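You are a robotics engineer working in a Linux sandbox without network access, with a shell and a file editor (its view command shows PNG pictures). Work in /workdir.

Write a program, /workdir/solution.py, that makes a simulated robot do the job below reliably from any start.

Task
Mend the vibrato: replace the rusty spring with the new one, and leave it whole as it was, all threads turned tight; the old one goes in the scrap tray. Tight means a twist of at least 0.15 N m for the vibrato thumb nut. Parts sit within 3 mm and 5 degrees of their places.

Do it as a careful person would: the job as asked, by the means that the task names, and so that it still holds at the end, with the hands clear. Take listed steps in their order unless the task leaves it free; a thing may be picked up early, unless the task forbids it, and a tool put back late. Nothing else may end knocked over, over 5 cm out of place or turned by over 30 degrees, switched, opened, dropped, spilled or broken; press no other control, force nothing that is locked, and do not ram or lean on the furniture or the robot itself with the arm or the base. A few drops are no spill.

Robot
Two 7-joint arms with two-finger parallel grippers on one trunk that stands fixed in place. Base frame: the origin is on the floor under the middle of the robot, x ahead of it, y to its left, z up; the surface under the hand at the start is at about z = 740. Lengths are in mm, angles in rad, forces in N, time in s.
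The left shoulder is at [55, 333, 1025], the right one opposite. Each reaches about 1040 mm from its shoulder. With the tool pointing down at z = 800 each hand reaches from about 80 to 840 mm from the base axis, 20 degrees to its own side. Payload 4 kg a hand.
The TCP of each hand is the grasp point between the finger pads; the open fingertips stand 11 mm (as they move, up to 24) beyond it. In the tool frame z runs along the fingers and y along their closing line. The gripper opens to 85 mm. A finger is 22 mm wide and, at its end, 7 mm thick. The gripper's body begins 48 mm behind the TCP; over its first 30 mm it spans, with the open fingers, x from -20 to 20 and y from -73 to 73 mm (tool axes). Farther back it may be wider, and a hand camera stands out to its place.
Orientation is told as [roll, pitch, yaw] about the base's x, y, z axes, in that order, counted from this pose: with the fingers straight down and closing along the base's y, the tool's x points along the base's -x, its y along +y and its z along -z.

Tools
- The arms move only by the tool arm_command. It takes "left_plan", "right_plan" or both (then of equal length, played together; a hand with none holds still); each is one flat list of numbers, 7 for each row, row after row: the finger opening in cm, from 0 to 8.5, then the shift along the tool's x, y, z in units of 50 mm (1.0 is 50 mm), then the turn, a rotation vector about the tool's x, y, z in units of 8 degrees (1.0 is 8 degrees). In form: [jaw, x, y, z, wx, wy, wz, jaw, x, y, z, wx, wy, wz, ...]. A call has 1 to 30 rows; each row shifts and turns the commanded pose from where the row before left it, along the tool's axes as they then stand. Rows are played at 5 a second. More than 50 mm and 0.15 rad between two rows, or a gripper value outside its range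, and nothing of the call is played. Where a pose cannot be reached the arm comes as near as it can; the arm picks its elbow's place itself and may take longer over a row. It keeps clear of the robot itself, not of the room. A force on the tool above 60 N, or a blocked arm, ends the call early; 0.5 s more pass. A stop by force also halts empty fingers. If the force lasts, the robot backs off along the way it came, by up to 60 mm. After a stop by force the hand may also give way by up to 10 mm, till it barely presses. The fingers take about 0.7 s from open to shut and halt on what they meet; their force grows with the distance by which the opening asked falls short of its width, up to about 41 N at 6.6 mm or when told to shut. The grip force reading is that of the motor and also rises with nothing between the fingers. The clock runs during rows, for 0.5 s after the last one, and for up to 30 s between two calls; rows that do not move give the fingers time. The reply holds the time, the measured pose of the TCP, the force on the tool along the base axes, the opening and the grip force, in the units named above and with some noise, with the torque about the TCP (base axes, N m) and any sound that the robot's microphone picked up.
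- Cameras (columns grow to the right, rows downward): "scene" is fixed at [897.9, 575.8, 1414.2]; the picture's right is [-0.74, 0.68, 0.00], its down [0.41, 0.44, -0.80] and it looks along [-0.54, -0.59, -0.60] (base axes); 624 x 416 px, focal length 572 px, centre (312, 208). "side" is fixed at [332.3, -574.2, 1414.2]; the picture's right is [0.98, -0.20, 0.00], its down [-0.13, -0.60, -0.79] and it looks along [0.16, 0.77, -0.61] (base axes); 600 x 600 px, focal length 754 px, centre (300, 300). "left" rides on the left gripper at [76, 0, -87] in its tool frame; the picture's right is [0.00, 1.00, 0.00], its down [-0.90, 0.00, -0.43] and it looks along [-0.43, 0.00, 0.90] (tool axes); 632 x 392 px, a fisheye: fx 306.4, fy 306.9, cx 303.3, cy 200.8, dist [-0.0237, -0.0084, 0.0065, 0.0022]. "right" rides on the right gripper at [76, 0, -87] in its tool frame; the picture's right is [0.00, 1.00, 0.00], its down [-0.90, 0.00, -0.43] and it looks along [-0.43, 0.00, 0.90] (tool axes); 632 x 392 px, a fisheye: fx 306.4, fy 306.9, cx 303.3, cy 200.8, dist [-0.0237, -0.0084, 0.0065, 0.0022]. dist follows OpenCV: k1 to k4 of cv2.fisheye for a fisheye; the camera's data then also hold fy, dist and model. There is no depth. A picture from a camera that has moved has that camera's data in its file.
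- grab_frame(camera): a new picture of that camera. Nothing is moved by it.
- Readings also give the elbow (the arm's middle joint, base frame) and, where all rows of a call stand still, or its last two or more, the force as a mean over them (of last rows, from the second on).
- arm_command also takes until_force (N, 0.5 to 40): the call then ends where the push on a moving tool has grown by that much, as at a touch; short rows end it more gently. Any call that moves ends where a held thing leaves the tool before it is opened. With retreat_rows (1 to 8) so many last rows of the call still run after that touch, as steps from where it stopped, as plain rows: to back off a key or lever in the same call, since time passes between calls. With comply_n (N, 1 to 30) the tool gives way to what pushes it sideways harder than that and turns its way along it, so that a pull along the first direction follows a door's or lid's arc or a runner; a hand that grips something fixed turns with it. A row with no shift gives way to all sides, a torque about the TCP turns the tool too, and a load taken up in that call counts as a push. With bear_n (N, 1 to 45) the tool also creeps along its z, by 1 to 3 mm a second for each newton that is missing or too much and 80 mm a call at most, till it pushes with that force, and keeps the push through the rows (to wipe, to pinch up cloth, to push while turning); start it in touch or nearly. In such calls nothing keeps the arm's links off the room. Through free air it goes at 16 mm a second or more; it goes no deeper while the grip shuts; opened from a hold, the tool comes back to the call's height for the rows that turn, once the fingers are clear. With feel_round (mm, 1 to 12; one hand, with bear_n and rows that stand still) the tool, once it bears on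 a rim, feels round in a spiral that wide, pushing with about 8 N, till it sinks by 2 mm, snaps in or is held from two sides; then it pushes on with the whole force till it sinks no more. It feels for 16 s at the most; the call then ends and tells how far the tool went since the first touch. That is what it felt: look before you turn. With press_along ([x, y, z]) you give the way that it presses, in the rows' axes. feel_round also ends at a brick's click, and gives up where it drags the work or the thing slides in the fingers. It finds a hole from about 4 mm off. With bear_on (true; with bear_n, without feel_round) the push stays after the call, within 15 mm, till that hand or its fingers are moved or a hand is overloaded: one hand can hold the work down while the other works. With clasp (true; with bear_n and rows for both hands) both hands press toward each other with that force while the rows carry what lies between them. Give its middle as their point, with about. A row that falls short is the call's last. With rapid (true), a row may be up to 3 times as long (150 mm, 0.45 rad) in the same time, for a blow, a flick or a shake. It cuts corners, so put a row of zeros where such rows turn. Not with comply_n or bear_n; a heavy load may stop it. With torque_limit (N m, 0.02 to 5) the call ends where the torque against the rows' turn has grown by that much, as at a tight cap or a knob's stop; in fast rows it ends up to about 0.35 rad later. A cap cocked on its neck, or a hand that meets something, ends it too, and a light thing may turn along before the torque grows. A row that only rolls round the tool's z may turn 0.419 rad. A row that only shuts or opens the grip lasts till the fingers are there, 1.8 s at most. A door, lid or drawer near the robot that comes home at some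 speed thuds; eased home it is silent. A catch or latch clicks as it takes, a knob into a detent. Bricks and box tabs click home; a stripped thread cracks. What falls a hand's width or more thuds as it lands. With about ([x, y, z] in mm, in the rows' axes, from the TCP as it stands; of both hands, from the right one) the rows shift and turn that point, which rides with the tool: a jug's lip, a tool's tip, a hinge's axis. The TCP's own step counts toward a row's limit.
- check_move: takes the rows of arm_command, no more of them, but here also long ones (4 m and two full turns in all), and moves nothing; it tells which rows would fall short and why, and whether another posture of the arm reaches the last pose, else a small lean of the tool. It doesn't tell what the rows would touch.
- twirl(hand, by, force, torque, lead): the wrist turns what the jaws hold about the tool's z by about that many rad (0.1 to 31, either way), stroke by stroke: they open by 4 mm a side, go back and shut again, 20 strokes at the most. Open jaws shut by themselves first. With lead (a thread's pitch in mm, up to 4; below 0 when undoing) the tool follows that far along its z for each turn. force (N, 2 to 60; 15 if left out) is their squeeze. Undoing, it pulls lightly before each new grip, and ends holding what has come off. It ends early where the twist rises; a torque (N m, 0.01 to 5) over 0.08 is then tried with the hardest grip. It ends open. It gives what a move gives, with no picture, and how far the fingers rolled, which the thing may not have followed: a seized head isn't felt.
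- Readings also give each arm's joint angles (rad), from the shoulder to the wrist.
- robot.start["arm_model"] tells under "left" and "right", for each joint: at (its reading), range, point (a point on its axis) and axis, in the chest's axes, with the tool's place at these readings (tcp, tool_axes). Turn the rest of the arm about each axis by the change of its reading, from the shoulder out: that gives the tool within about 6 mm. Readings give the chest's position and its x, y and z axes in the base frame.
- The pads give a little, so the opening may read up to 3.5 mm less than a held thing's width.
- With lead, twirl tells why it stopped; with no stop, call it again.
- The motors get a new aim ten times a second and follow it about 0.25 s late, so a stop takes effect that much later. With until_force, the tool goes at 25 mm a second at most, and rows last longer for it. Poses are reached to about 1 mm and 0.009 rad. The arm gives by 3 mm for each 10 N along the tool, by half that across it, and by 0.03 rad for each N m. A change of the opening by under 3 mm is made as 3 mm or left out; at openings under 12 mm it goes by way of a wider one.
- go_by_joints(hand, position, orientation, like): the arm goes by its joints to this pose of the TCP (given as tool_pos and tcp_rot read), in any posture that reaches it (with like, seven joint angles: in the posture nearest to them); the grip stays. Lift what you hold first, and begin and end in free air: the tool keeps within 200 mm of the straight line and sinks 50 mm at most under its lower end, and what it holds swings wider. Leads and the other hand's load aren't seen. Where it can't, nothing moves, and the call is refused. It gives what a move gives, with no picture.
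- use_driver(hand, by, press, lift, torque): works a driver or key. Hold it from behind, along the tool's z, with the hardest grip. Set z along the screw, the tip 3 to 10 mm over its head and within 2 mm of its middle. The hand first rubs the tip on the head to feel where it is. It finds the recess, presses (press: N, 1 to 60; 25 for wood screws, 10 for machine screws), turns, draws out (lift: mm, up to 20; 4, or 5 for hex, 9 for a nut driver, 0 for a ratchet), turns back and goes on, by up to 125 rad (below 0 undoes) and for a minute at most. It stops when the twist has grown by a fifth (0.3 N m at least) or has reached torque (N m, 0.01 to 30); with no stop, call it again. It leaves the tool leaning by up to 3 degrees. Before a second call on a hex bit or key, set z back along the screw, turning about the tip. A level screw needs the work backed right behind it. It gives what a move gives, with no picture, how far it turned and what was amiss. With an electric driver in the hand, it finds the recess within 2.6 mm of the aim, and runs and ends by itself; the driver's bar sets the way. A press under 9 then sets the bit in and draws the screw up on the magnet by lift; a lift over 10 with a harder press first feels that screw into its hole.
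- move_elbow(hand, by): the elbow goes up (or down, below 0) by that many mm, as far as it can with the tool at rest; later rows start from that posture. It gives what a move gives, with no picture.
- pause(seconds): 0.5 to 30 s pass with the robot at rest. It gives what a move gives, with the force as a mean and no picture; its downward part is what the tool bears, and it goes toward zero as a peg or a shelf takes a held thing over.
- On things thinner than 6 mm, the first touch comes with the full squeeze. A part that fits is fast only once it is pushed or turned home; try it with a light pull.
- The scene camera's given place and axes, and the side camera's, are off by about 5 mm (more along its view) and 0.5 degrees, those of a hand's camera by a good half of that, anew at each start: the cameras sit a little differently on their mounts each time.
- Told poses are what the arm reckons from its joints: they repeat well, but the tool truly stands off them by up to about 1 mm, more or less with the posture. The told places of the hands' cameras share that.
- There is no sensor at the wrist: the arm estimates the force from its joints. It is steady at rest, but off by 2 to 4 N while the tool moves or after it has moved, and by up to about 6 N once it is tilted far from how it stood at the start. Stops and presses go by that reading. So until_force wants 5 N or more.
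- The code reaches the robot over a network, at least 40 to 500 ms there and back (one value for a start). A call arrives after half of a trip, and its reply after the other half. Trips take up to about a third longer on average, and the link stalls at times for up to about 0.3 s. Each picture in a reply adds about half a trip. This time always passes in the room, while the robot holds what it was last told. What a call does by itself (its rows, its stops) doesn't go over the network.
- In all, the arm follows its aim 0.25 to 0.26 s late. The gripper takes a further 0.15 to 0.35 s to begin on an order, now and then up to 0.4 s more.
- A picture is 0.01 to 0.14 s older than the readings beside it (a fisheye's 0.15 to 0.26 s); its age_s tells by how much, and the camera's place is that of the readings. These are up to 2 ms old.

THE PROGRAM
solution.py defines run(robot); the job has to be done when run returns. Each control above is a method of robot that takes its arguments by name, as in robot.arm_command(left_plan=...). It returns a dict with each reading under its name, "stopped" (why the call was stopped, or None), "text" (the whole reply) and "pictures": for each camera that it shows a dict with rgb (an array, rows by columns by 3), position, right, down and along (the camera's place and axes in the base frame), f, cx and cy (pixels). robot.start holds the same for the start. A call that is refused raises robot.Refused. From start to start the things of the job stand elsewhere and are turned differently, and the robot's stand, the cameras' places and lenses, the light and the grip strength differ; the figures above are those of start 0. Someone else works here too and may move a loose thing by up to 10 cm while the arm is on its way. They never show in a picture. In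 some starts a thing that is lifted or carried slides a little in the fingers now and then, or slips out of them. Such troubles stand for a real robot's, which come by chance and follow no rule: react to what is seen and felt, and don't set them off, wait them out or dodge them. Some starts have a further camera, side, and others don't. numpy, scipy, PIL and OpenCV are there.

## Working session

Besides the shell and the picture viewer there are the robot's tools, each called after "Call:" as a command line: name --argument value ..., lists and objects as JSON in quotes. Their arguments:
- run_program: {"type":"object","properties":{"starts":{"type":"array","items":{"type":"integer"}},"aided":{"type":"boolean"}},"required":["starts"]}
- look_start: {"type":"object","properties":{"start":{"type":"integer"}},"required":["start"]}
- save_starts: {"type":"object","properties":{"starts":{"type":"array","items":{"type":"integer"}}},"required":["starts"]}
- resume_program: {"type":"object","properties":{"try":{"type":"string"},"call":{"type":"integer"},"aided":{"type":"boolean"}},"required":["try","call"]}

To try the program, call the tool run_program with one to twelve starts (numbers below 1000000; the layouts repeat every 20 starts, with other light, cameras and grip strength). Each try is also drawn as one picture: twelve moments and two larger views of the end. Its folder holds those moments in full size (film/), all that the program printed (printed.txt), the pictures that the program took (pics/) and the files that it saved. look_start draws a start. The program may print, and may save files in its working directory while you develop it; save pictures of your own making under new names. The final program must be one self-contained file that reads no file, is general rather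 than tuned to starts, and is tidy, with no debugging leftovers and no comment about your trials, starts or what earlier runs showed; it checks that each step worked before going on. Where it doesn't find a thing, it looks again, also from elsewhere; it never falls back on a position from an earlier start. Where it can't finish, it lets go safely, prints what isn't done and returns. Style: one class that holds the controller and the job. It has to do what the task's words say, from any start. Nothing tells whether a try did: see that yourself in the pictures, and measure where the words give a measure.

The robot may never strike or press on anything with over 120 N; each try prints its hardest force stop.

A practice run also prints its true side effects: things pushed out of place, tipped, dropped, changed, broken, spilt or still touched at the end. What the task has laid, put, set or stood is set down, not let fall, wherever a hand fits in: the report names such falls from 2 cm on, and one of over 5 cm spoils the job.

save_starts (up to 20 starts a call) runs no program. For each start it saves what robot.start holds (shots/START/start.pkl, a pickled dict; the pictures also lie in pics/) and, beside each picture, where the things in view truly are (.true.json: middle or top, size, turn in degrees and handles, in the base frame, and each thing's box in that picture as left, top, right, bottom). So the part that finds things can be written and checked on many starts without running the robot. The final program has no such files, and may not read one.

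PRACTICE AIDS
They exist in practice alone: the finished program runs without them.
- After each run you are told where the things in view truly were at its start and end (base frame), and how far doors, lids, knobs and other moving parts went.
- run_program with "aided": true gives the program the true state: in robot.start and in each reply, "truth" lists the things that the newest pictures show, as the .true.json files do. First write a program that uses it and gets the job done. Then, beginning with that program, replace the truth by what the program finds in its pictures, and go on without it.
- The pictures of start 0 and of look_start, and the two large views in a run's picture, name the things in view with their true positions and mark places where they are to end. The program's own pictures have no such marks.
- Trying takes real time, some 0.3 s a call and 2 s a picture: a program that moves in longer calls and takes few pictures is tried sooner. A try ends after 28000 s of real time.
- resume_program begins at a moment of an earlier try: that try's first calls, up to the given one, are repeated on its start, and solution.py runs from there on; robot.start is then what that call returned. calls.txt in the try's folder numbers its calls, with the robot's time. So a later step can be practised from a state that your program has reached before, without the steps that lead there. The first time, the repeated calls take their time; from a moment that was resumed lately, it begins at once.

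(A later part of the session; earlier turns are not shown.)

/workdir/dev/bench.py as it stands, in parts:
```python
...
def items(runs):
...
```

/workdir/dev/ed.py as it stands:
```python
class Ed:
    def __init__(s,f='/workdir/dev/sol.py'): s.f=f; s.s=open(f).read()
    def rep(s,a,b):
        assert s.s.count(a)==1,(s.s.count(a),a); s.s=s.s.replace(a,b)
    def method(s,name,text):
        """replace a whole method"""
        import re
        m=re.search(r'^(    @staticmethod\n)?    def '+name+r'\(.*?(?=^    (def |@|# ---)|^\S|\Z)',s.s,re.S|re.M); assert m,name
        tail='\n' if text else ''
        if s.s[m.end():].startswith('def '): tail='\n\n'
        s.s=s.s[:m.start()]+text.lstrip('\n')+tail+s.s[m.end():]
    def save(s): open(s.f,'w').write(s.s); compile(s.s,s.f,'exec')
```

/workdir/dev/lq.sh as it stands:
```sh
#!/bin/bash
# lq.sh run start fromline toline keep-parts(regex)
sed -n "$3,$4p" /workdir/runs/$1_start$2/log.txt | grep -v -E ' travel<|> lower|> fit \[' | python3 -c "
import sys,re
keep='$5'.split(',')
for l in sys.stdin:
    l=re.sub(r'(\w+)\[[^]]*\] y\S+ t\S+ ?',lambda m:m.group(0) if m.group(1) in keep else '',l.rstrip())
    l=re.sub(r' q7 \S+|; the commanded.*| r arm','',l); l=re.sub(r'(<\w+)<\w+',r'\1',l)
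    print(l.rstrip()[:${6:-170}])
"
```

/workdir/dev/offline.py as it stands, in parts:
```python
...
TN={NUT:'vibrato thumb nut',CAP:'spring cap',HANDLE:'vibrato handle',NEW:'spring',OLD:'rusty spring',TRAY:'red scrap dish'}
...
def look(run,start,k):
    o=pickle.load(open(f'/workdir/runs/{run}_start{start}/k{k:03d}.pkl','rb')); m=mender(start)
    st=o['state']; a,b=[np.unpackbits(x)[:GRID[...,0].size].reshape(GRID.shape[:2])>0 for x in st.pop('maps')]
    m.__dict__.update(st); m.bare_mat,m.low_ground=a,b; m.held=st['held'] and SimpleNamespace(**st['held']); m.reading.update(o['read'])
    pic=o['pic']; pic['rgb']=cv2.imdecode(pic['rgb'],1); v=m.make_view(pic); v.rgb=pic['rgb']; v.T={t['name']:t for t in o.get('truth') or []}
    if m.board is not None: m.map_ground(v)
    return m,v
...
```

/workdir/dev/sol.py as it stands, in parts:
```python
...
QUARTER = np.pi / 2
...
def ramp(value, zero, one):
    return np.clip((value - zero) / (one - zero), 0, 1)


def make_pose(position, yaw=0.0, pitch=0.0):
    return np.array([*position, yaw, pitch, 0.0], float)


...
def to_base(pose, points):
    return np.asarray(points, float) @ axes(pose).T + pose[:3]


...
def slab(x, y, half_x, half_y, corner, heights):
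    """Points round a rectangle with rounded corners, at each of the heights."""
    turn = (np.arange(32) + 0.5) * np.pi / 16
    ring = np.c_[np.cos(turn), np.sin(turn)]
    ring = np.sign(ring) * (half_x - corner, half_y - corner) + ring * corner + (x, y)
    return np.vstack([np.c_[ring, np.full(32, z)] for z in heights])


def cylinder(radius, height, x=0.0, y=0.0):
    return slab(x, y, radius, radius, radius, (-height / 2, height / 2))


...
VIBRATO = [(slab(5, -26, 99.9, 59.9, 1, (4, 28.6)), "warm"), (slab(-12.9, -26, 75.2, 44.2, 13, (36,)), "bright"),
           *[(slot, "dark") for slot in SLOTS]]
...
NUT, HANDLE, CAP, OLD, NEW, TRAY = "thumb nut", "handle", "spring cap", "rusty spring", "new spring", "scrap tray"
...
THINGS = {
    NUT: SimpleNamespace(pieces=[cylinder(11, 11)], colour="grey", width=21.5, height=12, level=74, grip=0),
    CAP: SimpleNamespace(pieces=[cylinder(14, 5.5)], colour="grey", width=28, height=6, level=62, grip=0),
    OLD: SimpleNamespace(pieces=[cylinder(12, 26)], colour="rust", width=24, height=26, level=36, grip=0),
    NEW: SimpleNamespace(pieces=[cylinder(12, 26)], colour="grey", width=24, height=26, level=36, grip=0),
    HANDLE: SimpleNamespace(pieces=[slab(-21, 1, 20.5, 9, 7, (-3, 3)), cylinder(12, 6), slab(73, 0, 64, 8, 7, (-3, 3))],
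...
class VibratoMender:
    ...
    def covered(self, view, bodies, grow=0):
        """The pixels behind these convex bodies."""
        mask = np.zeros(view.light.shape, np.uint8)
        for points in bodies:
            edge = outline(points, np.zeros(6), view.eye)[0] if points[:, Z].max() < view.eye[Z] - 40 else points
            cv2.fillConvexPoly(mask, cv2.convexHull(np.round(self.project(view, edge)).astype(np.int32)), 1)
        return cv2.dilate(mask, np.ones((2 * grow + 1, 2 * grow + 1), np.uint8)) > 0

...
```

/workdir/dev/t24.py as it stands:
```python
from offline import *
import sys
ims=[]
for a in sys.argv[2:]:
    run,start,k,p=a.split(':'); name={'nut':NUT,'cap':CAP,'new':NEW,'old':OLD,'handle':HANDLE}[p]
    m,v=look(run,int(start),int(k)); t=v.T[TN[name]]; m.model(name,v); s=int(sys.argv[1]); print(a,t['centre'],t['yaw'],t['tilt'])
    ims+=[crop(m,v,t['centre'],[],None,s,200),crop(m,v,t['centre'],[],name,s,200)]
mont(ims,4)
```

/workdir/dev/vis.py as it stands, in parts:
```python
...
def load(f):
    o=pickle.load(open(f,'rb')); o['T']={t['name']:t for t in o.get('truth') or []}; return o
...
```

```bash
cd /workdir/dev && ./lq.sh 017 62 225 425 nut 130 | grep -v -E 'detect thumb nut $' | awk '{ if ($2=="LOOK") {k=$1; t=$4" "$5" "$6" "$7" "$8; if (t!=last) print "LOOK",k,t; last=t} else print k,$0 }' | cut -c1-150 | head -70
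```

```text
 !! InterruptedError bring the thumb nut slipped out of the fingers
LOOK 164 nut[469, 126, 763] y81 t90
164    > detect thumb nut
167    > detect thumb nut
169    > detect thumb nut
171    > detect thumb nut [470.5 122.9 763.7 | -4.2 90.0 0.0] 0.77
173    > detect thumb nut
175    > detect thumb nut
177    > detect thumb nut [487.7 124.7 789.0 | 0.0 0.0 0.0] 0.56
179    > detect thumb nut [473.2 124.6 759.0 | 0.0 0.0 0.0] 0.58
181    > detect thumb nut [473.2 124.3 759.0 | 0.0 0.0 0.0] 0.42
183    > detect thumb nut [474.6 126.0 759.0 | 0.0 0.0 0.0] 0.56
185    > detect thumb nut
187    > detect thumb nut [473.8 124.8 759.0 | 0.0 0.0 0.0] 0.79 [516.8 74.6 799.7 | 167.0 90.0 0.0] 0.50
189    > detect thumb nut [471.0 125.4 759.0 | 0.0 0.0 0.0] 0.73 [335.2 68.4 750.7 | 2.8 90.0 0.0] 0.60
191    > detect thumb nut [471.5 122.8 763.7 | -11.8 90.0 0.0] 0.75 [499.3 71.7 799.7 | 86.7 90.0 0.0] 0.61
193    > detect thumb nut
195    > detect thumb nut [487.2 124.3 789.0 | 0.0 0.0 0.0] 0.61
197    > detect thumb nut [471.7 124.0 759.0 | 0.0 0.0 0.0] 0.62
199    > detect thumb nut [474.0 125.6 759.0 | 0.0 0.0 0.0] 0.48
201    > detect thumb nut [471.0 127.0 759.0 | 0.0 0.0 0.0] 0.81 [322.5 -125.5 746.0 | 0.0 0.0 0.0] 0.66
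203    > detect thumb nut
205    > detect thumb nut [474.6 125.5 759.0 | 0.0 0.0 0.0] 0.56 [509.1 68.0 799.7 | 114.5 90.0 0.0] 0.43
207    > detect thumb nut [473.8 124.6 759.0 | 0.0 0.0 0.0] 0.58
209    > detect thumb nut [491.2 113.8 793.7 | 40.8 90.0 0.0] 0.73
211    > detect thumb nut
213    > detect thumb nut [395.2 -13.8 763.7 | -0.0 90.0 0.0] 0.85 [468.9 125.9 759.0 | 0.0 0.0 0.0] 0.58
215    > detect thumb nut [474.2 127.4 759.0 | 0.0 0.0 0.0] 0.46
217    > detect thumb nut [474.8 122.3 759.0 | 0.0 0.0 0.0] 0.50
219    > detect thumb nut [474.8 126.3 759.0 | 0.0 0.0 0.0] 0.77
219    > plan_grasp [473.2 124.6 778.7 | 359.8 0.0 0.0] cost -2.5 jaw 36 yaw 0.00 pitch 0.00
222    > fit_resting thumb nut [473.2 124.6 759.0 | 0.0 0.0 0.0] -> [472.0 124.1 759.0 | 0.0 0.0 0.0] 0.41
222 !! InterruptedError bring the thumb nut is not where it was a moment ago
225    > detect thumb nut
228    > detect thumb nut
230    > detect thumb nut [753.4 279.8 750.7 | 3.5 90.0 0.0] 0.66
231    > detect thumb nut
233    > detect thumb nut [470.4 122.9 763.7 | -5.7 90.0 0.0] 0.83
235    > detect thumb nut
237    > detect thumb nut
239    > detect thumb nut [487.9 126.1 793.7 | 155.4 90.0 0.0] 0.69
241    > detect thumb nut [473.0 125.1 759.0 | 0.0 0.0 0.0] 0.51
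243    > detect thumb nut [473.2 124.4 759.0 | 0.0 0.0 0.0] 0.46
245    > detect thumb nut [474.8 125.7 759.0 | 0.0 0.0 0.0] 0.50 [521.5 182.7 795.0 | 0.0 0.0 0.0] 0.44
247    > detect thumb nut [597.2 -3.2 763.7 | 134.3 90.0 0.0] 0.67 [470.2 124.2 759.0 | 0.0 0.0 0.0] 0.60
249    > detect thumb nut
251    > detect thumb nut
253    > detect thumb nut [473.3 124.1 759.0 | 0.0 0.0 0.0] 0.69
255    > detect thumb nut
257    > detect thumb nut [487.3 124.6 789.0 | 0.0 0.0 0.0] 0.61
259    > detect thumb nut [473.3 124.5 759.0 | 0.0 0.0 0.0] 0.58
261    > detect thumb nut [514.6 182.6 799.7 | 180.1 90.0 0.0] 0.75 [474.8 125.7 759.0 | 0.0 0.0 0.0] 0.50
263    > detect thumb nut [584.5 77.8 799.7 | 94.7 90.0 0.0] 0.76 [596.1 -2.0 763.7 | 145.0 90.0 0.0] 0.71 [470.2 124.0 759.0 | 0.0 0.
263 264 check_move every row is in reach
263    > plan_grasp [585.7 63.0 814.5 | 274.7 45.0 0.0] cost 8.4 jaw 36 yaw 0.00 pitch 0.79
267    > fit_resting thumb nut [584.5 77.8 799.7 | 94.7 90.0 0.0] -> [584.5 77.8 799.7 | 94.7 90.0 0.0] 0.00
267 !! InterruptedError bring the thumb nut is not where it was a moment ago
269    > detect thumb nut [486.9 121.9 789.0 | 0.0 0.0 0.0] 0.77
271    > detect thumb nut [521.3 184.3 799.7 | 142.6 90.0 0.0] 0.49
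273    > detect thumb nut [470.8 124.8 759.0 | 0.0 0.0 0.0] 0.56 [596.1 -3.5 759.0 | 0.0 0.0 0.0] 0.48
275    > detect thumb nut [469.9 125.4 759.0 | 0.0 0.0 0.0] 0.81
278    > detect thumb nut [532.1 225.7 793.7 | 95.0 90.0 0.0] 0.59
280    > detect thumb nut [483.1 142.2 793.7 | 143.8 90.0 0.0] 0.71 [395.5 -75.7 763.7 | -1.8 90.0 0.0] 0.58
280 281 check_move every row is in reach
280    > plan_grasp [471.1 150.9 808.5 | 143.8 45.0 0.0] cost 11.9 jaw 36 yaw 0.00 pitch 0.79
284    > fit_resting thumb nut [483.1 142.2 793.7 | 143.8 90.0 0.0] -> [478.1 146.6 793.7 | 156.1 90.0 0.0] 0.00
284 !! InterruptedError bring the thumb nut is not where it was a moment ago
287    > detect thumb nut [473.2 124.8 759.0 | 0.0 0.0 0.0] 0.55
289    > detect thumb nut [767.0 -108.8 746.0 | 0.0 0.0 0.0] 0.77
291    > detect thumb nut
```

```bash
cd /workdir/dev && python t24.py 3 017:62:167:nut 017:62:171:nut 017:62:173:nut 017:62:179:nut 017:62:219:nut 017:62:222:nut >/dev/null
```

```text
(no output)
```

View /tmp/a.png

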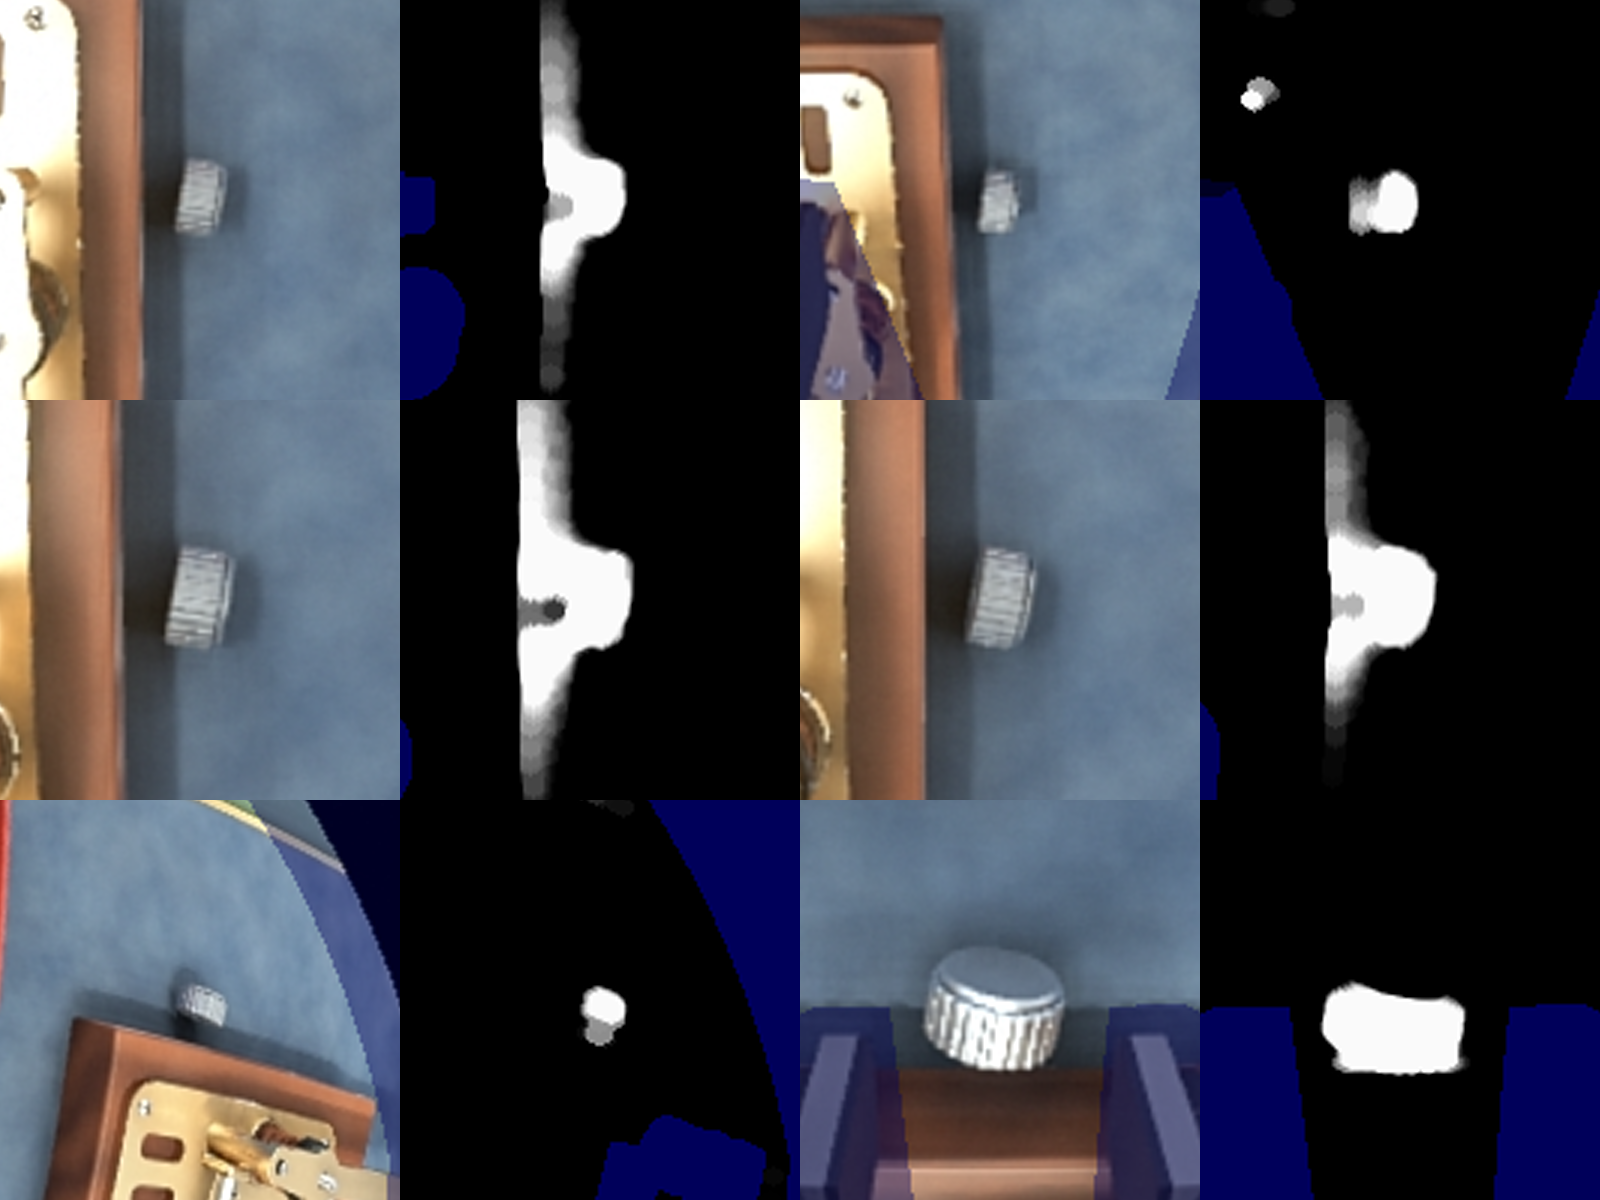

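```bash
cd /workdir/dev && cat bench.py; cat > t27.py <<'EOF'
from offline import *
import random,re
random.seed(0)
fs=[f for r in ('012','014','016','017') for f in glob.glob(f'/workdir/runs/{r}_start*/k*.pkl')]
random.shuffle(fs); D={}
for f in fs[:330]:
    run,s,k=re.search(r'(\d+)_start(\d+)/k(\d+)',f).groups()
    m,v=look(run,int(s),int(k))
    if m.board is None: continue
    r,g,b=cv2.split(cv2.GaussianBlur(v.rgb.astype(np.float32),(0,0),.7)); w=(r-b)/v.light; L=v.light/v.mat_light
    mat=np.nan_to_num(v.features['mat'])>90; mw=np.median(w[mat])
    allp=np.zeros(L.shape,bool)
    for name in (NUT,CAP,NEW):
        t=v.T.get(TN[name])
        if not t: continue
        pose=make_pose(t['centre'],np.radians(t['yaw']),QUARTER*(45<t['tilt']<135))
        allp|=m.covered(v,[to_base(pose,cylinder(16,30))],2)
        if name in m.stack or (m.held and m.held.name==name) or t['centre'][2]>770: continue
        th=THINGS[name]
        if 45<t['tilt']<135: pts=to_base(make_pose(t['centre']),cylinder(3,1))+(0,0,8); key=name+' lying'
        else: pts=to_base(pose,cylinder(th.width/2-2.5,1))+(0,0,th.height/2-.5); key=name
        k=m.covered(v,[pts])&~v.hidden
        if k.sum()>30: D.setdefault(key,[]).append([*np.percentile(L[k],(15,50,85)),*np.percentile(w[k],(15,50,85)),mw])
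    blk=to_base(m.site,VIBRATO[0][0])
    k=m.covered(v,[to_base(m.site,slab(5,-26,112,72,1,(0,1)))])&~m.covered(v,[blk],3)&~allp&~v.hidden&(np.nan_to_num(v.features['grey'])>50)&(L<1)
    if k.sum()>200: D.setdefault('shadow',[]).append([*np.percentile(L[k],(15,50,85)),*np.percentile(w[k],(15,50,85)),mw])
np.set_printoptions(precision=3)
for k,a in D.items(): print(k,len(a)); print(np.percentile(a,(3,50,97),axis=0))
EOF
OMP_NUM_THREADS=1 python t27.py
```

```text
"""bench.py parts runs... : detect + close fit against truth over saved looks"""
from offline import *
import re,os,multiprocessing as mp
SH={'nut':NUT,'cap':CAP,'handle':HANDLE,'new':NEW,'old':OLD,'tray':TRAY}
def truth_pose(name,t):
    p=make_pose(t['centre'],np.radians(t['yaw']))
    if name==HANDLE: p[YAW]+=np.pi; p=shifted(p,-48)
    return p
def items(runs):
    out=[]
    for r in runs:
        for d in sorted(glob.glob(f'/workdir/runs/{r}_start*')):
            s=int(d.split('start')[1]); seen=set()
            if not os.path.exists(d+'/log.txt'): continue
            prev=''
            for l in open(d+'/log.txt'):
                if ' LOOK ' in l:
                    what=l.split()[2]
                    if 'survey' in what or 'take_stock' in what or 'find_vib' in what: continue
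                    if prev not in seen: seen.add(prev); out.append((r,s,int(l.split()[0]),what))
                elif re.match(r'\d+ t',l):
                    g=re.search(r'\[(\S+) (\S+) (\S+) \| (\S+)',l); prev=tuple(round(float(x)/8) for x in g.groups())
    return out
def one(a):
    (r,s,k,what),parts=a; m,v=look(r,s,k); res=[]
    for p in parts:
        name=SH[p]; t=v.T.get(TN[name])
        if name in m.stack or (m.held and m.held.name==name): continue
        close=name in m.loose and 'pick_up' in what and apart(shifted(m.loose[name],THINGS[name].grip),m.measured())<25
        if not('find' in what or close): continue
        tp=t and truth_pose(name,t); vis=False
        if t:
            cov=m.covered(v,[to_base(tp,q) for q in THINGS[name].pieces]); u=m.project(v,to_base(tp,np.vstack(THINGS[name].pieces)))
            vis=cov.any() and v.hidden[cov].mean()<0.1 and (u>2).all() and (u<(629,389)).all()
        if close and t:
            f,sh=m.fit_resting(name,m.model(name,v),m.loose[name],v); res.append((p,'close',r,s,k,apart(f,tp),sh,0,t['tilt'])); continue
        fs=m.detect(name,v); good=[(apart(f,tp),sh) for f,sh in fs if t and apart(f,tp)<8]; bad=[(f,sh) for f,sh in fs if not t or apart(f,tp)>=8]
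        if vis: res.append((p,'near' if apart(shifted(tp,THINGS[name].grip),shifted(m.measured(),-30))<40 else 'far',r,s,k,*(good[0] if good else (np.nan,0)),apart(tp,v.eye),t['tilt']))
        for f,sh in bad: res.append((p,'false',r,s,k,0,sh,f[:3].round(),0))
    return res
if __name__=='__main__':
    parts=sys.argv[1].split(','); cv2.setNumThreads(1)
    with mp.Pool(2) as P: R=sum(P.map(one,[(i,parts) for i in items(sys.argv[2:])],chunksize=4),[])
    pickle.dump(R,open('/tmp/bench.pkl','wb'))
    for p in parts:
        for kind in('close','near','far'):
            x=[r for r in R if r[:2]==(p,kind)]
            if not x: continue
            e=np.array([r[5] for r in x]); sh=np.array([r[6] for r in x])
            print(p,kind,'n',len(x),'miss',int(np.isnan(e).sum()),'low',int((sh<.55).sum()),'err med/90/max',np.nanpercentile(e,[50,90,100]),'share 10/50',np.percentile(sh,[10,50]),
                  'worst',[(r[2],r[3],r[4],round(float(r[6]),2)) for r in sorted(x,key=lambda r:r[6])[:5] if r[6]<.6])
        x=sorted([r for r in R if r[:2]==(p,'false')],key=lambda r:-r[6])
        print(p,'false',len(x),'>.55:',sum(r[6]>.55 for r in x),[(r[2],r[3],r[4],round(float(r[6]),2),r[7].tolist()) for r in x[:4]])
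new spring 93
[[ 0.213  0.572  1.138 -0.094 -0.017 -0.01  -0.144]
 [ 0.652  1.192  1.664 -0.003  0.012  0.026 -0.108]
 [ 1.188  1.641  2.131  0.037  0.047  0.067 -0.092]]
thumb nut 115
[[ 1.171  1.233  1.289 -0.058 -0.029 -0.023 -0.136]
 [ 1.584  1.65   1.686 -0.005 -0.003 -0.001 -0.101]
 [ 2.343  2.436  2.478  0.023  0.024  0.031 -0.087]]
spring cap 69
[[ 0.48   0.514  0.534 -0.037 -0.001  0.005 -0.134]
 [ 0.569  0.618  0.668  0.017  0.029  0.032 -0.104]
 [ 0.969  1.058  1.153  0.041  0.05   0.055 -0.086]]
thumb nut lying 39
[[ 1.239  1.36   1.392 -0.04  -0.038 -0.036 -0.142]
 [ 1.379  1.481  1.57  -0.019 -0.015 -0.013 -0.106]
 [ 1.735  2.024  2.407 -0.006 -0.003  0.001 -0.097]]
shadow 58
[[ 0.207  0.277  0.331 -0.051 -0.048 -0.042 -0.138]
 [ 0.549  0.581  0.618 -0.049 -0.037 -0.021 -0.1  ]
 [ 0.815  0.917  0.973 -0.037  0.015  0.063 -0.086]]
spring cap lying 14
[[ 0.222  0.304  0.488 -0.01   0.025  0.037 -0.102]
 [ 0.489  0.618  0.934  0.014  0.035  0.046 -0.099]
 [ 0.611  0.754  1.144  0.04   0.055  0.26  -0.092]]
new spring lying 7
[[ 0.401  1.032  1.381  0.007  0.022  0.029 -0.13 ]
 [ 0.824  1.146  1.482  0.029  0.035  0.05  -0.1  ]
 [ 1.067  1.257  1.64   0.048  0.054  0.066 -0.097]]
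```

```bash
cd /workdir/dev && export OMP_NUM_THREADS=1 && (time python bench.py nut,cap,new 012 014 016 017) 2>&1 | cut -c1-330; cat > /tmp/e1.py <<'EOF'
from ed import Ed
e=Ed()
e.rep('''        view.features = {
''','''        shade = light / view.mat_light
        pale = ramp(shade, 0.85, 1.1)
        no_shadow = np.maximum(pale, ramp(warmth, -0.035, -0.005))
        grey = 100 * thing * no_shadow * ramp(warmth + 0.04 * ramp(shade, 1.3, 1.6), 0.10, 0.07)
        view.features = {
''')
e.rep('''            "grey": 100 * thing * ramp(warmth + 0.04 * ramp(light / view.mat_light, 1.3, 1.6), 0.10, 0.07),
''','''            "grey": grey, "pale grey": grey * pale, "dark grey": grey * ramp(shade, 1.7, 1.3),
''')
e.rep('ramp(light / view.mat_light, 0.5, 0.8)','ramp(shade, 0.5, 0.8)')
e.rep('pieces=[cylinder(11, 11)], colour="grey"','pieces=[cylinder(11, 11)], colour="pale grey"')
e.rep('pieces=[cylinder(14, 5.5)], colour="grey"','pieces=[cylinder(14, 5.5)], colour="dark grey"')
e.rep('elif THINGS[name].colour == "grey":','elif "grey" in THINGS[name].colour:')
e.save()
EOF
PYTHONPATH=. python /tmp/e1.py
```

```text
nut close n 41 miss 0 low 10 err med/90/max [  1.59 125.13 293.71] share 10/50 [0. 1.] worst [('014', 58, 131, 0.0), ('014', 58, 182, 0.0), ('014', 58, 240, 0.0), ('014', 58, 358, 0.0), ('016', 62, 122, 0.0)]
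nut near n 88 miss 31 low 35 err med/90/max [1.54 3.95 4.53] share 10/50 [0.   0.74] worst [('016', 62, 96, 0.0), ('016', 62, 111, 0.0), ('016', 62, 119, 0.0), ('016', 62, 124, 0.0), ('016', 62, 128, 0.0)]
nut far n 269 miss 43 low 55 err med/90/max [1.77 4.5  7.29] share 10/50 [0. 1.] worst [('012', 1, 125, 0.0), ('012', 1, 135, 0.0), ('012', 11, 195, 0.0), ('012', 11, 241, 0.0), ('012', 12, 160, 0.0)]
nut false 249 >.55: 164 [('014', 58, 126, 1.0, [332.0, -250.0, 763.0]), ('017', 61, 411, 0.97, [444.0, 47.0, 794.0]), ('014', 58, 159, 0.96, [309.0, -248.0, 763.0]), ('016', 62, 124, 0.96, [397.0, -91.0, 764.0])]
cap close n 35 miss 0 low 4 err med/90/max [ 1.24 35.11 97.47] share 10/50 [0.35 1.  ] worst [('014', 51, 155, 0.0), ('014', 55, 155, 0.0), ('014', 57, 160, 0.0), ('017', 61, 474, 0.0)]
cap near n 72 miss 19 low 19 err med/90/max [0.97 1.84 3.07] share 10/50 [0. 1.] worst [('012', 8, 198, 0.0), ('016', 53, 104, 0.0), ('016', 53, 106, 0.0), ('016', 53, 108, 0.0), ('017', 61, 360, 0.0)]
cap far n 124 miss 34 low 36 err med/90/max [1.27 2.48 7.2 ] share 10/50 [0. 1.] worst [('012', 3, 147, 0.0), ('012', 7, 154, 0.0), ('016', 53, 110, 0.0), ('016', 53, 112, 0.0), ('016', 53, 118, 0.0)]
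cap false 125 >.55: 73 [('012', 3, 201, 1.0, [445.0, -59.0, 756.0]), ('012', 7, 190, 1.0, [495.0, -112.0, 756.0]), ('014', 47, 135, 1.0, [532.0, -173.0, 756.0]), ('017', 61, 142, 1.0, [444.0, -159.0, 756.0])]
new close n 51 miss 0 low 4 err med/90/max [ 1.27  3.05 63.33] share 10/50 [0.65 0.96] worst [('012', 12, 199, 0.0), ('012', 8, 145, 0.0), ('014', 42, 188, 0.0), ('014', 47, 133, 0.0)]
new near n 90 miss 10 low 10 err med/90/max [1.45 2.17 3.09] share 10/50 [0.   0.93] worst [('012', 12, 153, 0.0), ('014', 58, 137, 0.0), ('014', 58, 145, 0.0), ('014', 58, 246, 0.0), ('016', 58, 112, 0.0)]
new far n 134 miss 23 low 24 err med/90/max [1.52 2.4  5.66] share 10/50 [0.   0.89] worst [('012', 12, 130, 0.0), ('012', 12, 163, 0.0), ('012', 6, 143, 0.0), ('014', 45, 124, 0.0), ('014', 45, 132, 0.0)]
new false 120 >.55: 64 [('012', 6, 147, 1.0, [414.0, 104.0, 765.0]), ('014', 58, 187, 0.9, [278.0, -32.0, 765.0]), ('017', 62, 243, 0.89, [575.0, -80.0, 765.0]), ('017', 65, 109, 0.86, [924.0, 609.0, 752.0])]

real	3m36.557s
user	6m49.340s
sys	0m16.198s
```

```bash
cd /workdir/dev && export OMP_NUM_THREADS=1 && sed -i 's/for r in sorted(x,key=lambda r:r\[6\])\[:5\] if r\[6\]<.6/for r in sorted(x,key=lambda r:r[6])[:3] if r[6]<.6/' bench.py && python bench.py nut,cap,new 012 014 016 017 2>&1 | cut -c1-260; cat t23.py
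```

```text
nut close n 41 miss 0 low 11 err med/90/max [  1.47 125.13 296.55] share 10/50 [0.   0.85] worst [('014', 58, 131, 0.0), ('014', 58, 182, 0.0), ('014', 58, 240, 0.0)]
nut near n 88 miss 1 low 2 err med/90/max [1.36 2.23 7.14] share 10/50 [0.81 0.94] worst [('016', 62, 124, 0.0), ('014', 58, 128, 0.53), ('016', 62, 119, 0.58)]
nut far n 269 miss 18 low 20 err med/90/max [1.37 3.05 6.95] share 10/50 [0.66 1.  ] worst [('012', 11, 241, 0.0), ('012', 12, 160, 0.0), ('012', 12, 174, 0.0)]
nut false 160 >.55: 89 [('014', 59, 211, 1.0, [774.0, 174.0, 746.0]), ('016', 62, 119, 1.0, [593.0, -7.0, 759.0]), ('017', 65, 382, 1.0, [442.0, -155.0, 759.0]), ('014', 58, 159, 0.96, [309.0, -248.0, 763.0])]
cap close n 35 miss 0 low 4 err med/90/max [ 1.22 35.1  97.47] share 10/50 [0.4 1. ] worst [('014', 51, 155, 0.0), ('014', 55, 155, 0.0), ('014', 57, 160, 0.0)]
cap near n 72 miss 19 low 20 err med/90/max [0.97 1.8  3.08] share 10/50 [0. 1.] worst [('012', 7, 313, 0.0), ('016', 53, 104, 0.0), ('016', 53, 106, 0.0)]
cap far n 124 miss 39 low 44 err med/90/max [1.24 2.41 4.32] share 10/50 [0.   0.98] worst [('012', 3, 147, 0.0), ('012', 7, 154, 0.0), ('012', 7, 304, 0.0)]
cap false 108 >.55: 67 [('012', 7, 283, 1.0, [447.0, -39.0, 803.0]), ('017', 61, 142, 1.0, [872.0, 315.0, 754.0]), ('012', 12, 157, 0.96, [905.0, 170.0, 754.0]), ('012', 12, 163, 0.94, [572.0, -201.0, 767.0])]
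new close n 51 miss 0 low 4 err med/90/max [ 1.45  3.34 63.33] share 10/50 [0.67 0.92] worst [('012', 12, 199, 0.0), ('012', 8, 145, 0.0), ('014', 42, 188, 0.0)]
new near n 90 miss 12 low 13 err med/90/max [1.4  2.26 3.03] share 10/50 [0.   0.91] worst [('012', 12, 153, 0.0), ('014', 58, 137, 0.0), ('014', 58, 145, 0.0)]
new far n 134 miss 20 low 21 err med/90/max [1.64 2.92 7.08] share 10/50 [0.   0.85] worst [('012', 12, 163, 0.0), ('012', 6, 143, 0.0), ('014', 45, 124, 0.0)]
new false 109 >.55: 57 [('012', 6, 147, 0.95, [414.0, 104.0, 765.0]), ('017', 62, 335, 0.91, [480.0, 126.0, 765.0]), ('016', 61, 127, 0.89, [934.0, 615.0, 752.0]), ('017', 62, 243, 0.88, [575.0, -80.0, 765.0])]
from offline import *
import sys
from bench import SH,truth_pose
R=pickle.load(open('/tmp/bench.pkl','rb')); part=sys.argv[1]; n=int(sys.argv[2]); ims=[]; name=SH[part]
x=sorted([r for r in R if r[:2]==(part,'false')],key=lambda r:-r[6])[:n]
for r in x:
    m,v=look(*r[2:5]); m.model(name,v); print(r[2:5],round(float(r[6]),2),r[7],np.round(to_own(m.site,r[7])))
    ims+=[crop(m,v,r[7],[],None,3,100),crop(m,v,r[7],[],name,3,100)]
x=sorted([r for r in R if r[0]==part and r[1] in('near',)],key=lambda r:r[6])[:int(sys.argv[3])]
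for r in x:
    m,v=look(*r[2:5]); m.model(name,v); c=v.T[TN[name]]['centre']; print('true',r[2:5],round(float(r[6]),2))
    ims+=[crop(m,v,c,[],None,3,100),crop(m,v,c,[],name,3,100)]
mont(ims,8)
```

```bash
cd /workdir/dev && export OMP_NUM_THREADS=1 && python - <<'EOF'
import pickle,collections,numpy as np
R=pickle.load(open('/tmp/bench.pkl','rb'))
for p in('nut','cap','new'):
    for kind in('near','close'):
        c=collections.defaultdict(list)
        for r in R:
            if r[:2]==(p,kind) and r[6]<.6: c[(r[2],r[3],r[8])].append((r[4],round(float(r[5])) if kind=='close' else ''))
        print(p,kind,{k:' '.join(f'{a}' +(f'/{b}' if b!='' else '') for a,b in v) for k,v in c.items()})
EOF
python t23.py nut 20 0 | cut -c1-80
```

```text
nut near {('014', 58, 90): '128', ('016', 62, 90): '119 124'}
nut close {('014', 58, 90): '87/1 131/297 182/165 240/296 358/167', ('016', 62, 90): '122/10', ('017', 62, 90): '154/3 222/2 267/125 284/21', ('017', 65, 90): '406/1'}
cap near {('012', 7, 0): '313', ('014', 59, 0): '183', ('016', 53, 90): '104 106 108', ('017', 61, 90): '360 364 373 391 403 409 426 428 432 460 506 555 558 562 594'}
cap close {('014', 51, 0): '155/64', ('014', 55, 0): '155/97', ('014', 57, 0): '160/56', ('017', 61, 90): '474/94'}
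new near {('012', 12, 0): '153', ('014', 58, 0): '137 145 157 246', ('016', 58, 0): '112 122 132', ('017', 61, 0): '218 232 236', ('017', 64, 0): '184 186 200'}
new close {('012', 12, 0): '199/16', ('012', 8, 0): '145/63', ('014', 42, 0): '188/59', ('014', 47, 0): '133/57'}
('014', 59, 211) 1.0 [774. 174. 746.] [  70. -254.   -7.]
('016', 62, 119) 1.0 [593.  -7. 759.] [-161.  -72.    6.]
('017', 65, 382) 1.0 [ 442. -155.  759.] [-160.  -66.    6.]
('014', 58, 159) 0.96 [ 309. -248.  763.] [-254.   61.   10.]
('012', 7, 292) 0.95 [456.  -5. 800.] [-58. -36.  47.]
('017', 61, 604) 0.94 [ 310. -260.  759.] [-267.   58.    6.]
('014', 59, 141) 0.92 [595. -62. 759.] [-169.  -72.    6.]
('014', 58, 187) 0.88 [283. -32. 759.] [-38.  87.   6.]
('016', 53, 138) 0.88 [568. -17. 759.] [  23. -146.    6.]
('017', 65, 364) 0.88 [346. -40. 794.] [-43.  28.  41.]
('012', 7, 286) 0.85 [461. -21. 800.] [-74. -41.  47.]
('014', 58, 126) 0.85 [406. -52. 799.] [-58. -36.  46.]
('014', 59, 229) 0.85 [537.  31. 800.] [-69. -16.  47.]
('016', 61, 194) 0.85 [461. 125. 764.] [119. -95.  11.]
('017', 58, 89) 0.85 [ 335. -250.  764.] [-257.   34.   11.]
('017', 64, 417) 0.85 [419.  34. 799.] [-72.   4.  46.]
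('016', 62, 124) 0.84 [593.  -6. 759.] [-160.  -72.    6.]
('014', 59, 229) 0.84 [519.  34. 800.] [-66.   2.  47.]
('014', 58, 122) 0.83 [407. -59. 799.] [-65. -37.  46.]
('014', 58, 167) 0.83 [385. -65. 799.] [-71. -15.  46.]
```

View /tmp/a.png

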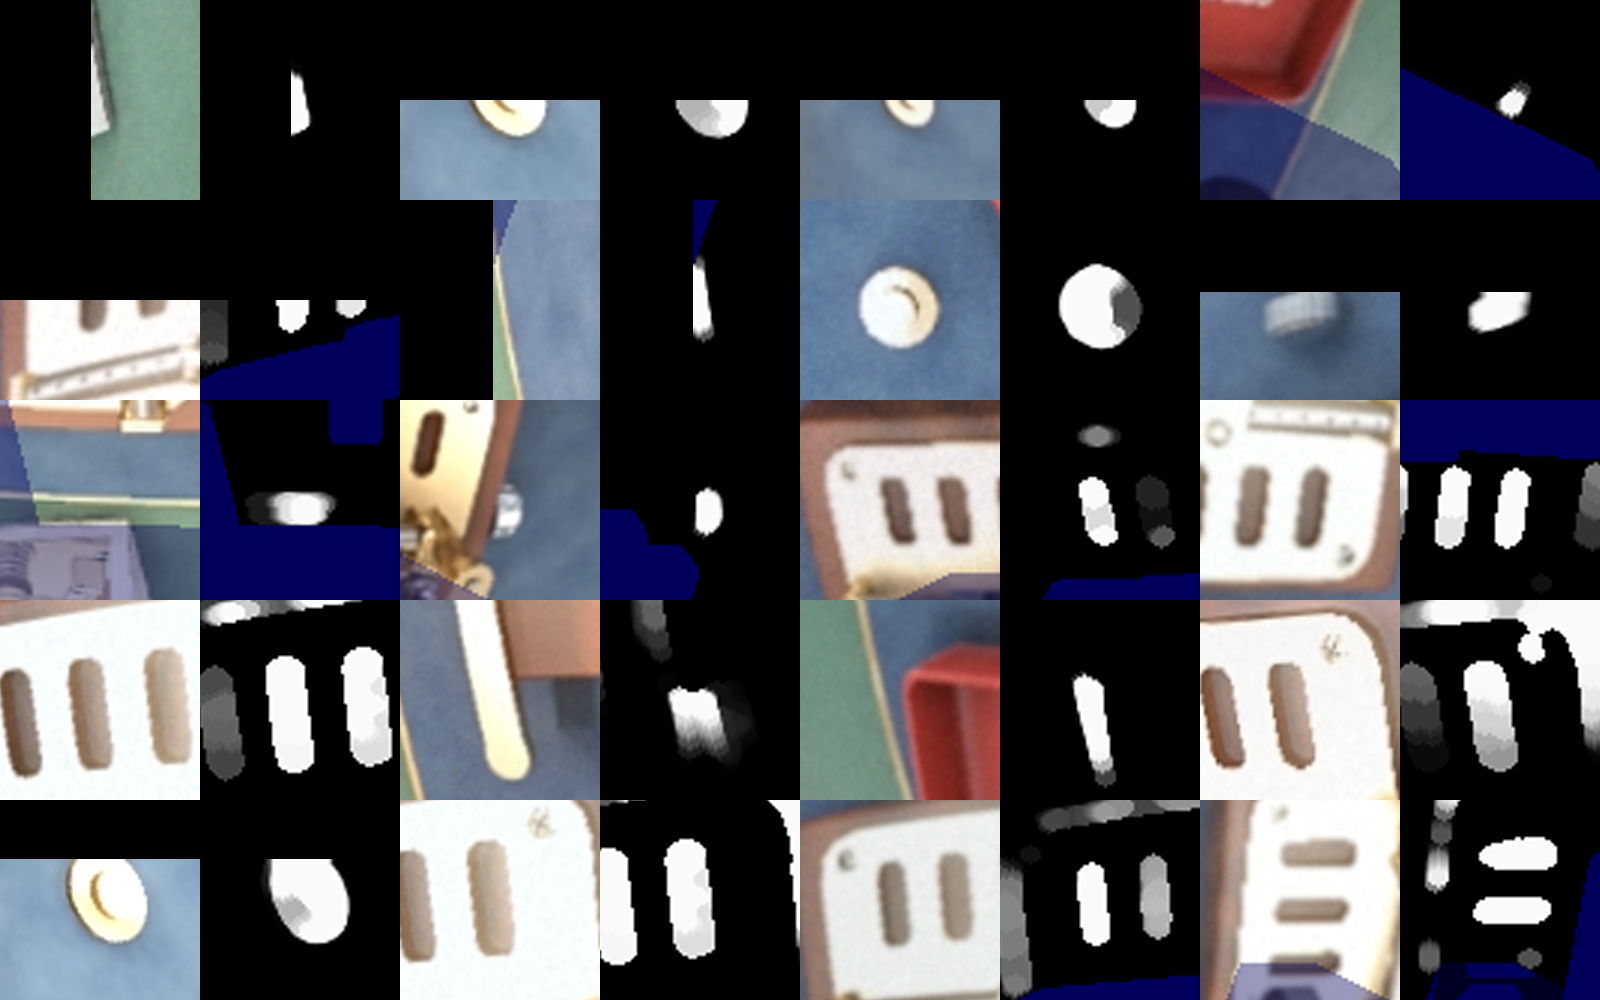

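```bash
cd /workdir/dev && export OMP_NUM_THREADS=1 && cat > /tmp/e1.py <<'EOF'
from ed import Ed
e=Ed()
e.rep('''            "grey": grey, "pale grey": grey * pale, "dark grey": grey * ramp(shade, 1.7, 1.3),
''','''            "grey": grey, "dark grey": grey * ramp(shade, 1.7, 1.3),
            "pale grey": grey * pale * ramp(warmth, 0.06, 0.04),
''')
e.save()
EOF
PYTHONPATH=. python /tmp/e1.py; sed -i 's/s,200)/s,130)/g; s/mont(ims,4)/mont(ims,6)/' t24.py; python t24.py 2 012:7:313:cap 014:59:183:cap 016:53:104:cap 012:12:153:new 014:58:137:new 014:58:246:new 016:58:112:new 017:61:218:new 017:61:232:new 017:64:184:new 016:62:119:nut 016:62:124:nut
```

```text
012:7:313:cap [357.0, -16.0, 756.0] -177.0 0
014:59:183:cap [444.0, -9.0, 756.0] -90.0 0
016:53:104:cap [473.0, -262.0, 766.0] -82.0 90
012:12:153:new [573.0, -104.0, 766.0] -144.0 0
014:58:137:new [539.0, -152.0, 753.0] 150.0 0
014:58:246:new [539.0, -152.0, 753.0] 150.0 0
016:58:112:new [539.0, -152.0, 753.0] 150.0 0
017:61:218:new [389.0, -47.0, 802.0] 75.0 0
017:61:232:new [389.0, -47.0, 802.0] 75.0 0
017:64:184:new [532.0, -49.0, 766.0] -172.0 0
016:62:119:nut [475.0, 136.0, 763.0] 93.0 90
016:62:124:nut [475.0, 136.0, 763.0] 93.0 90
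```

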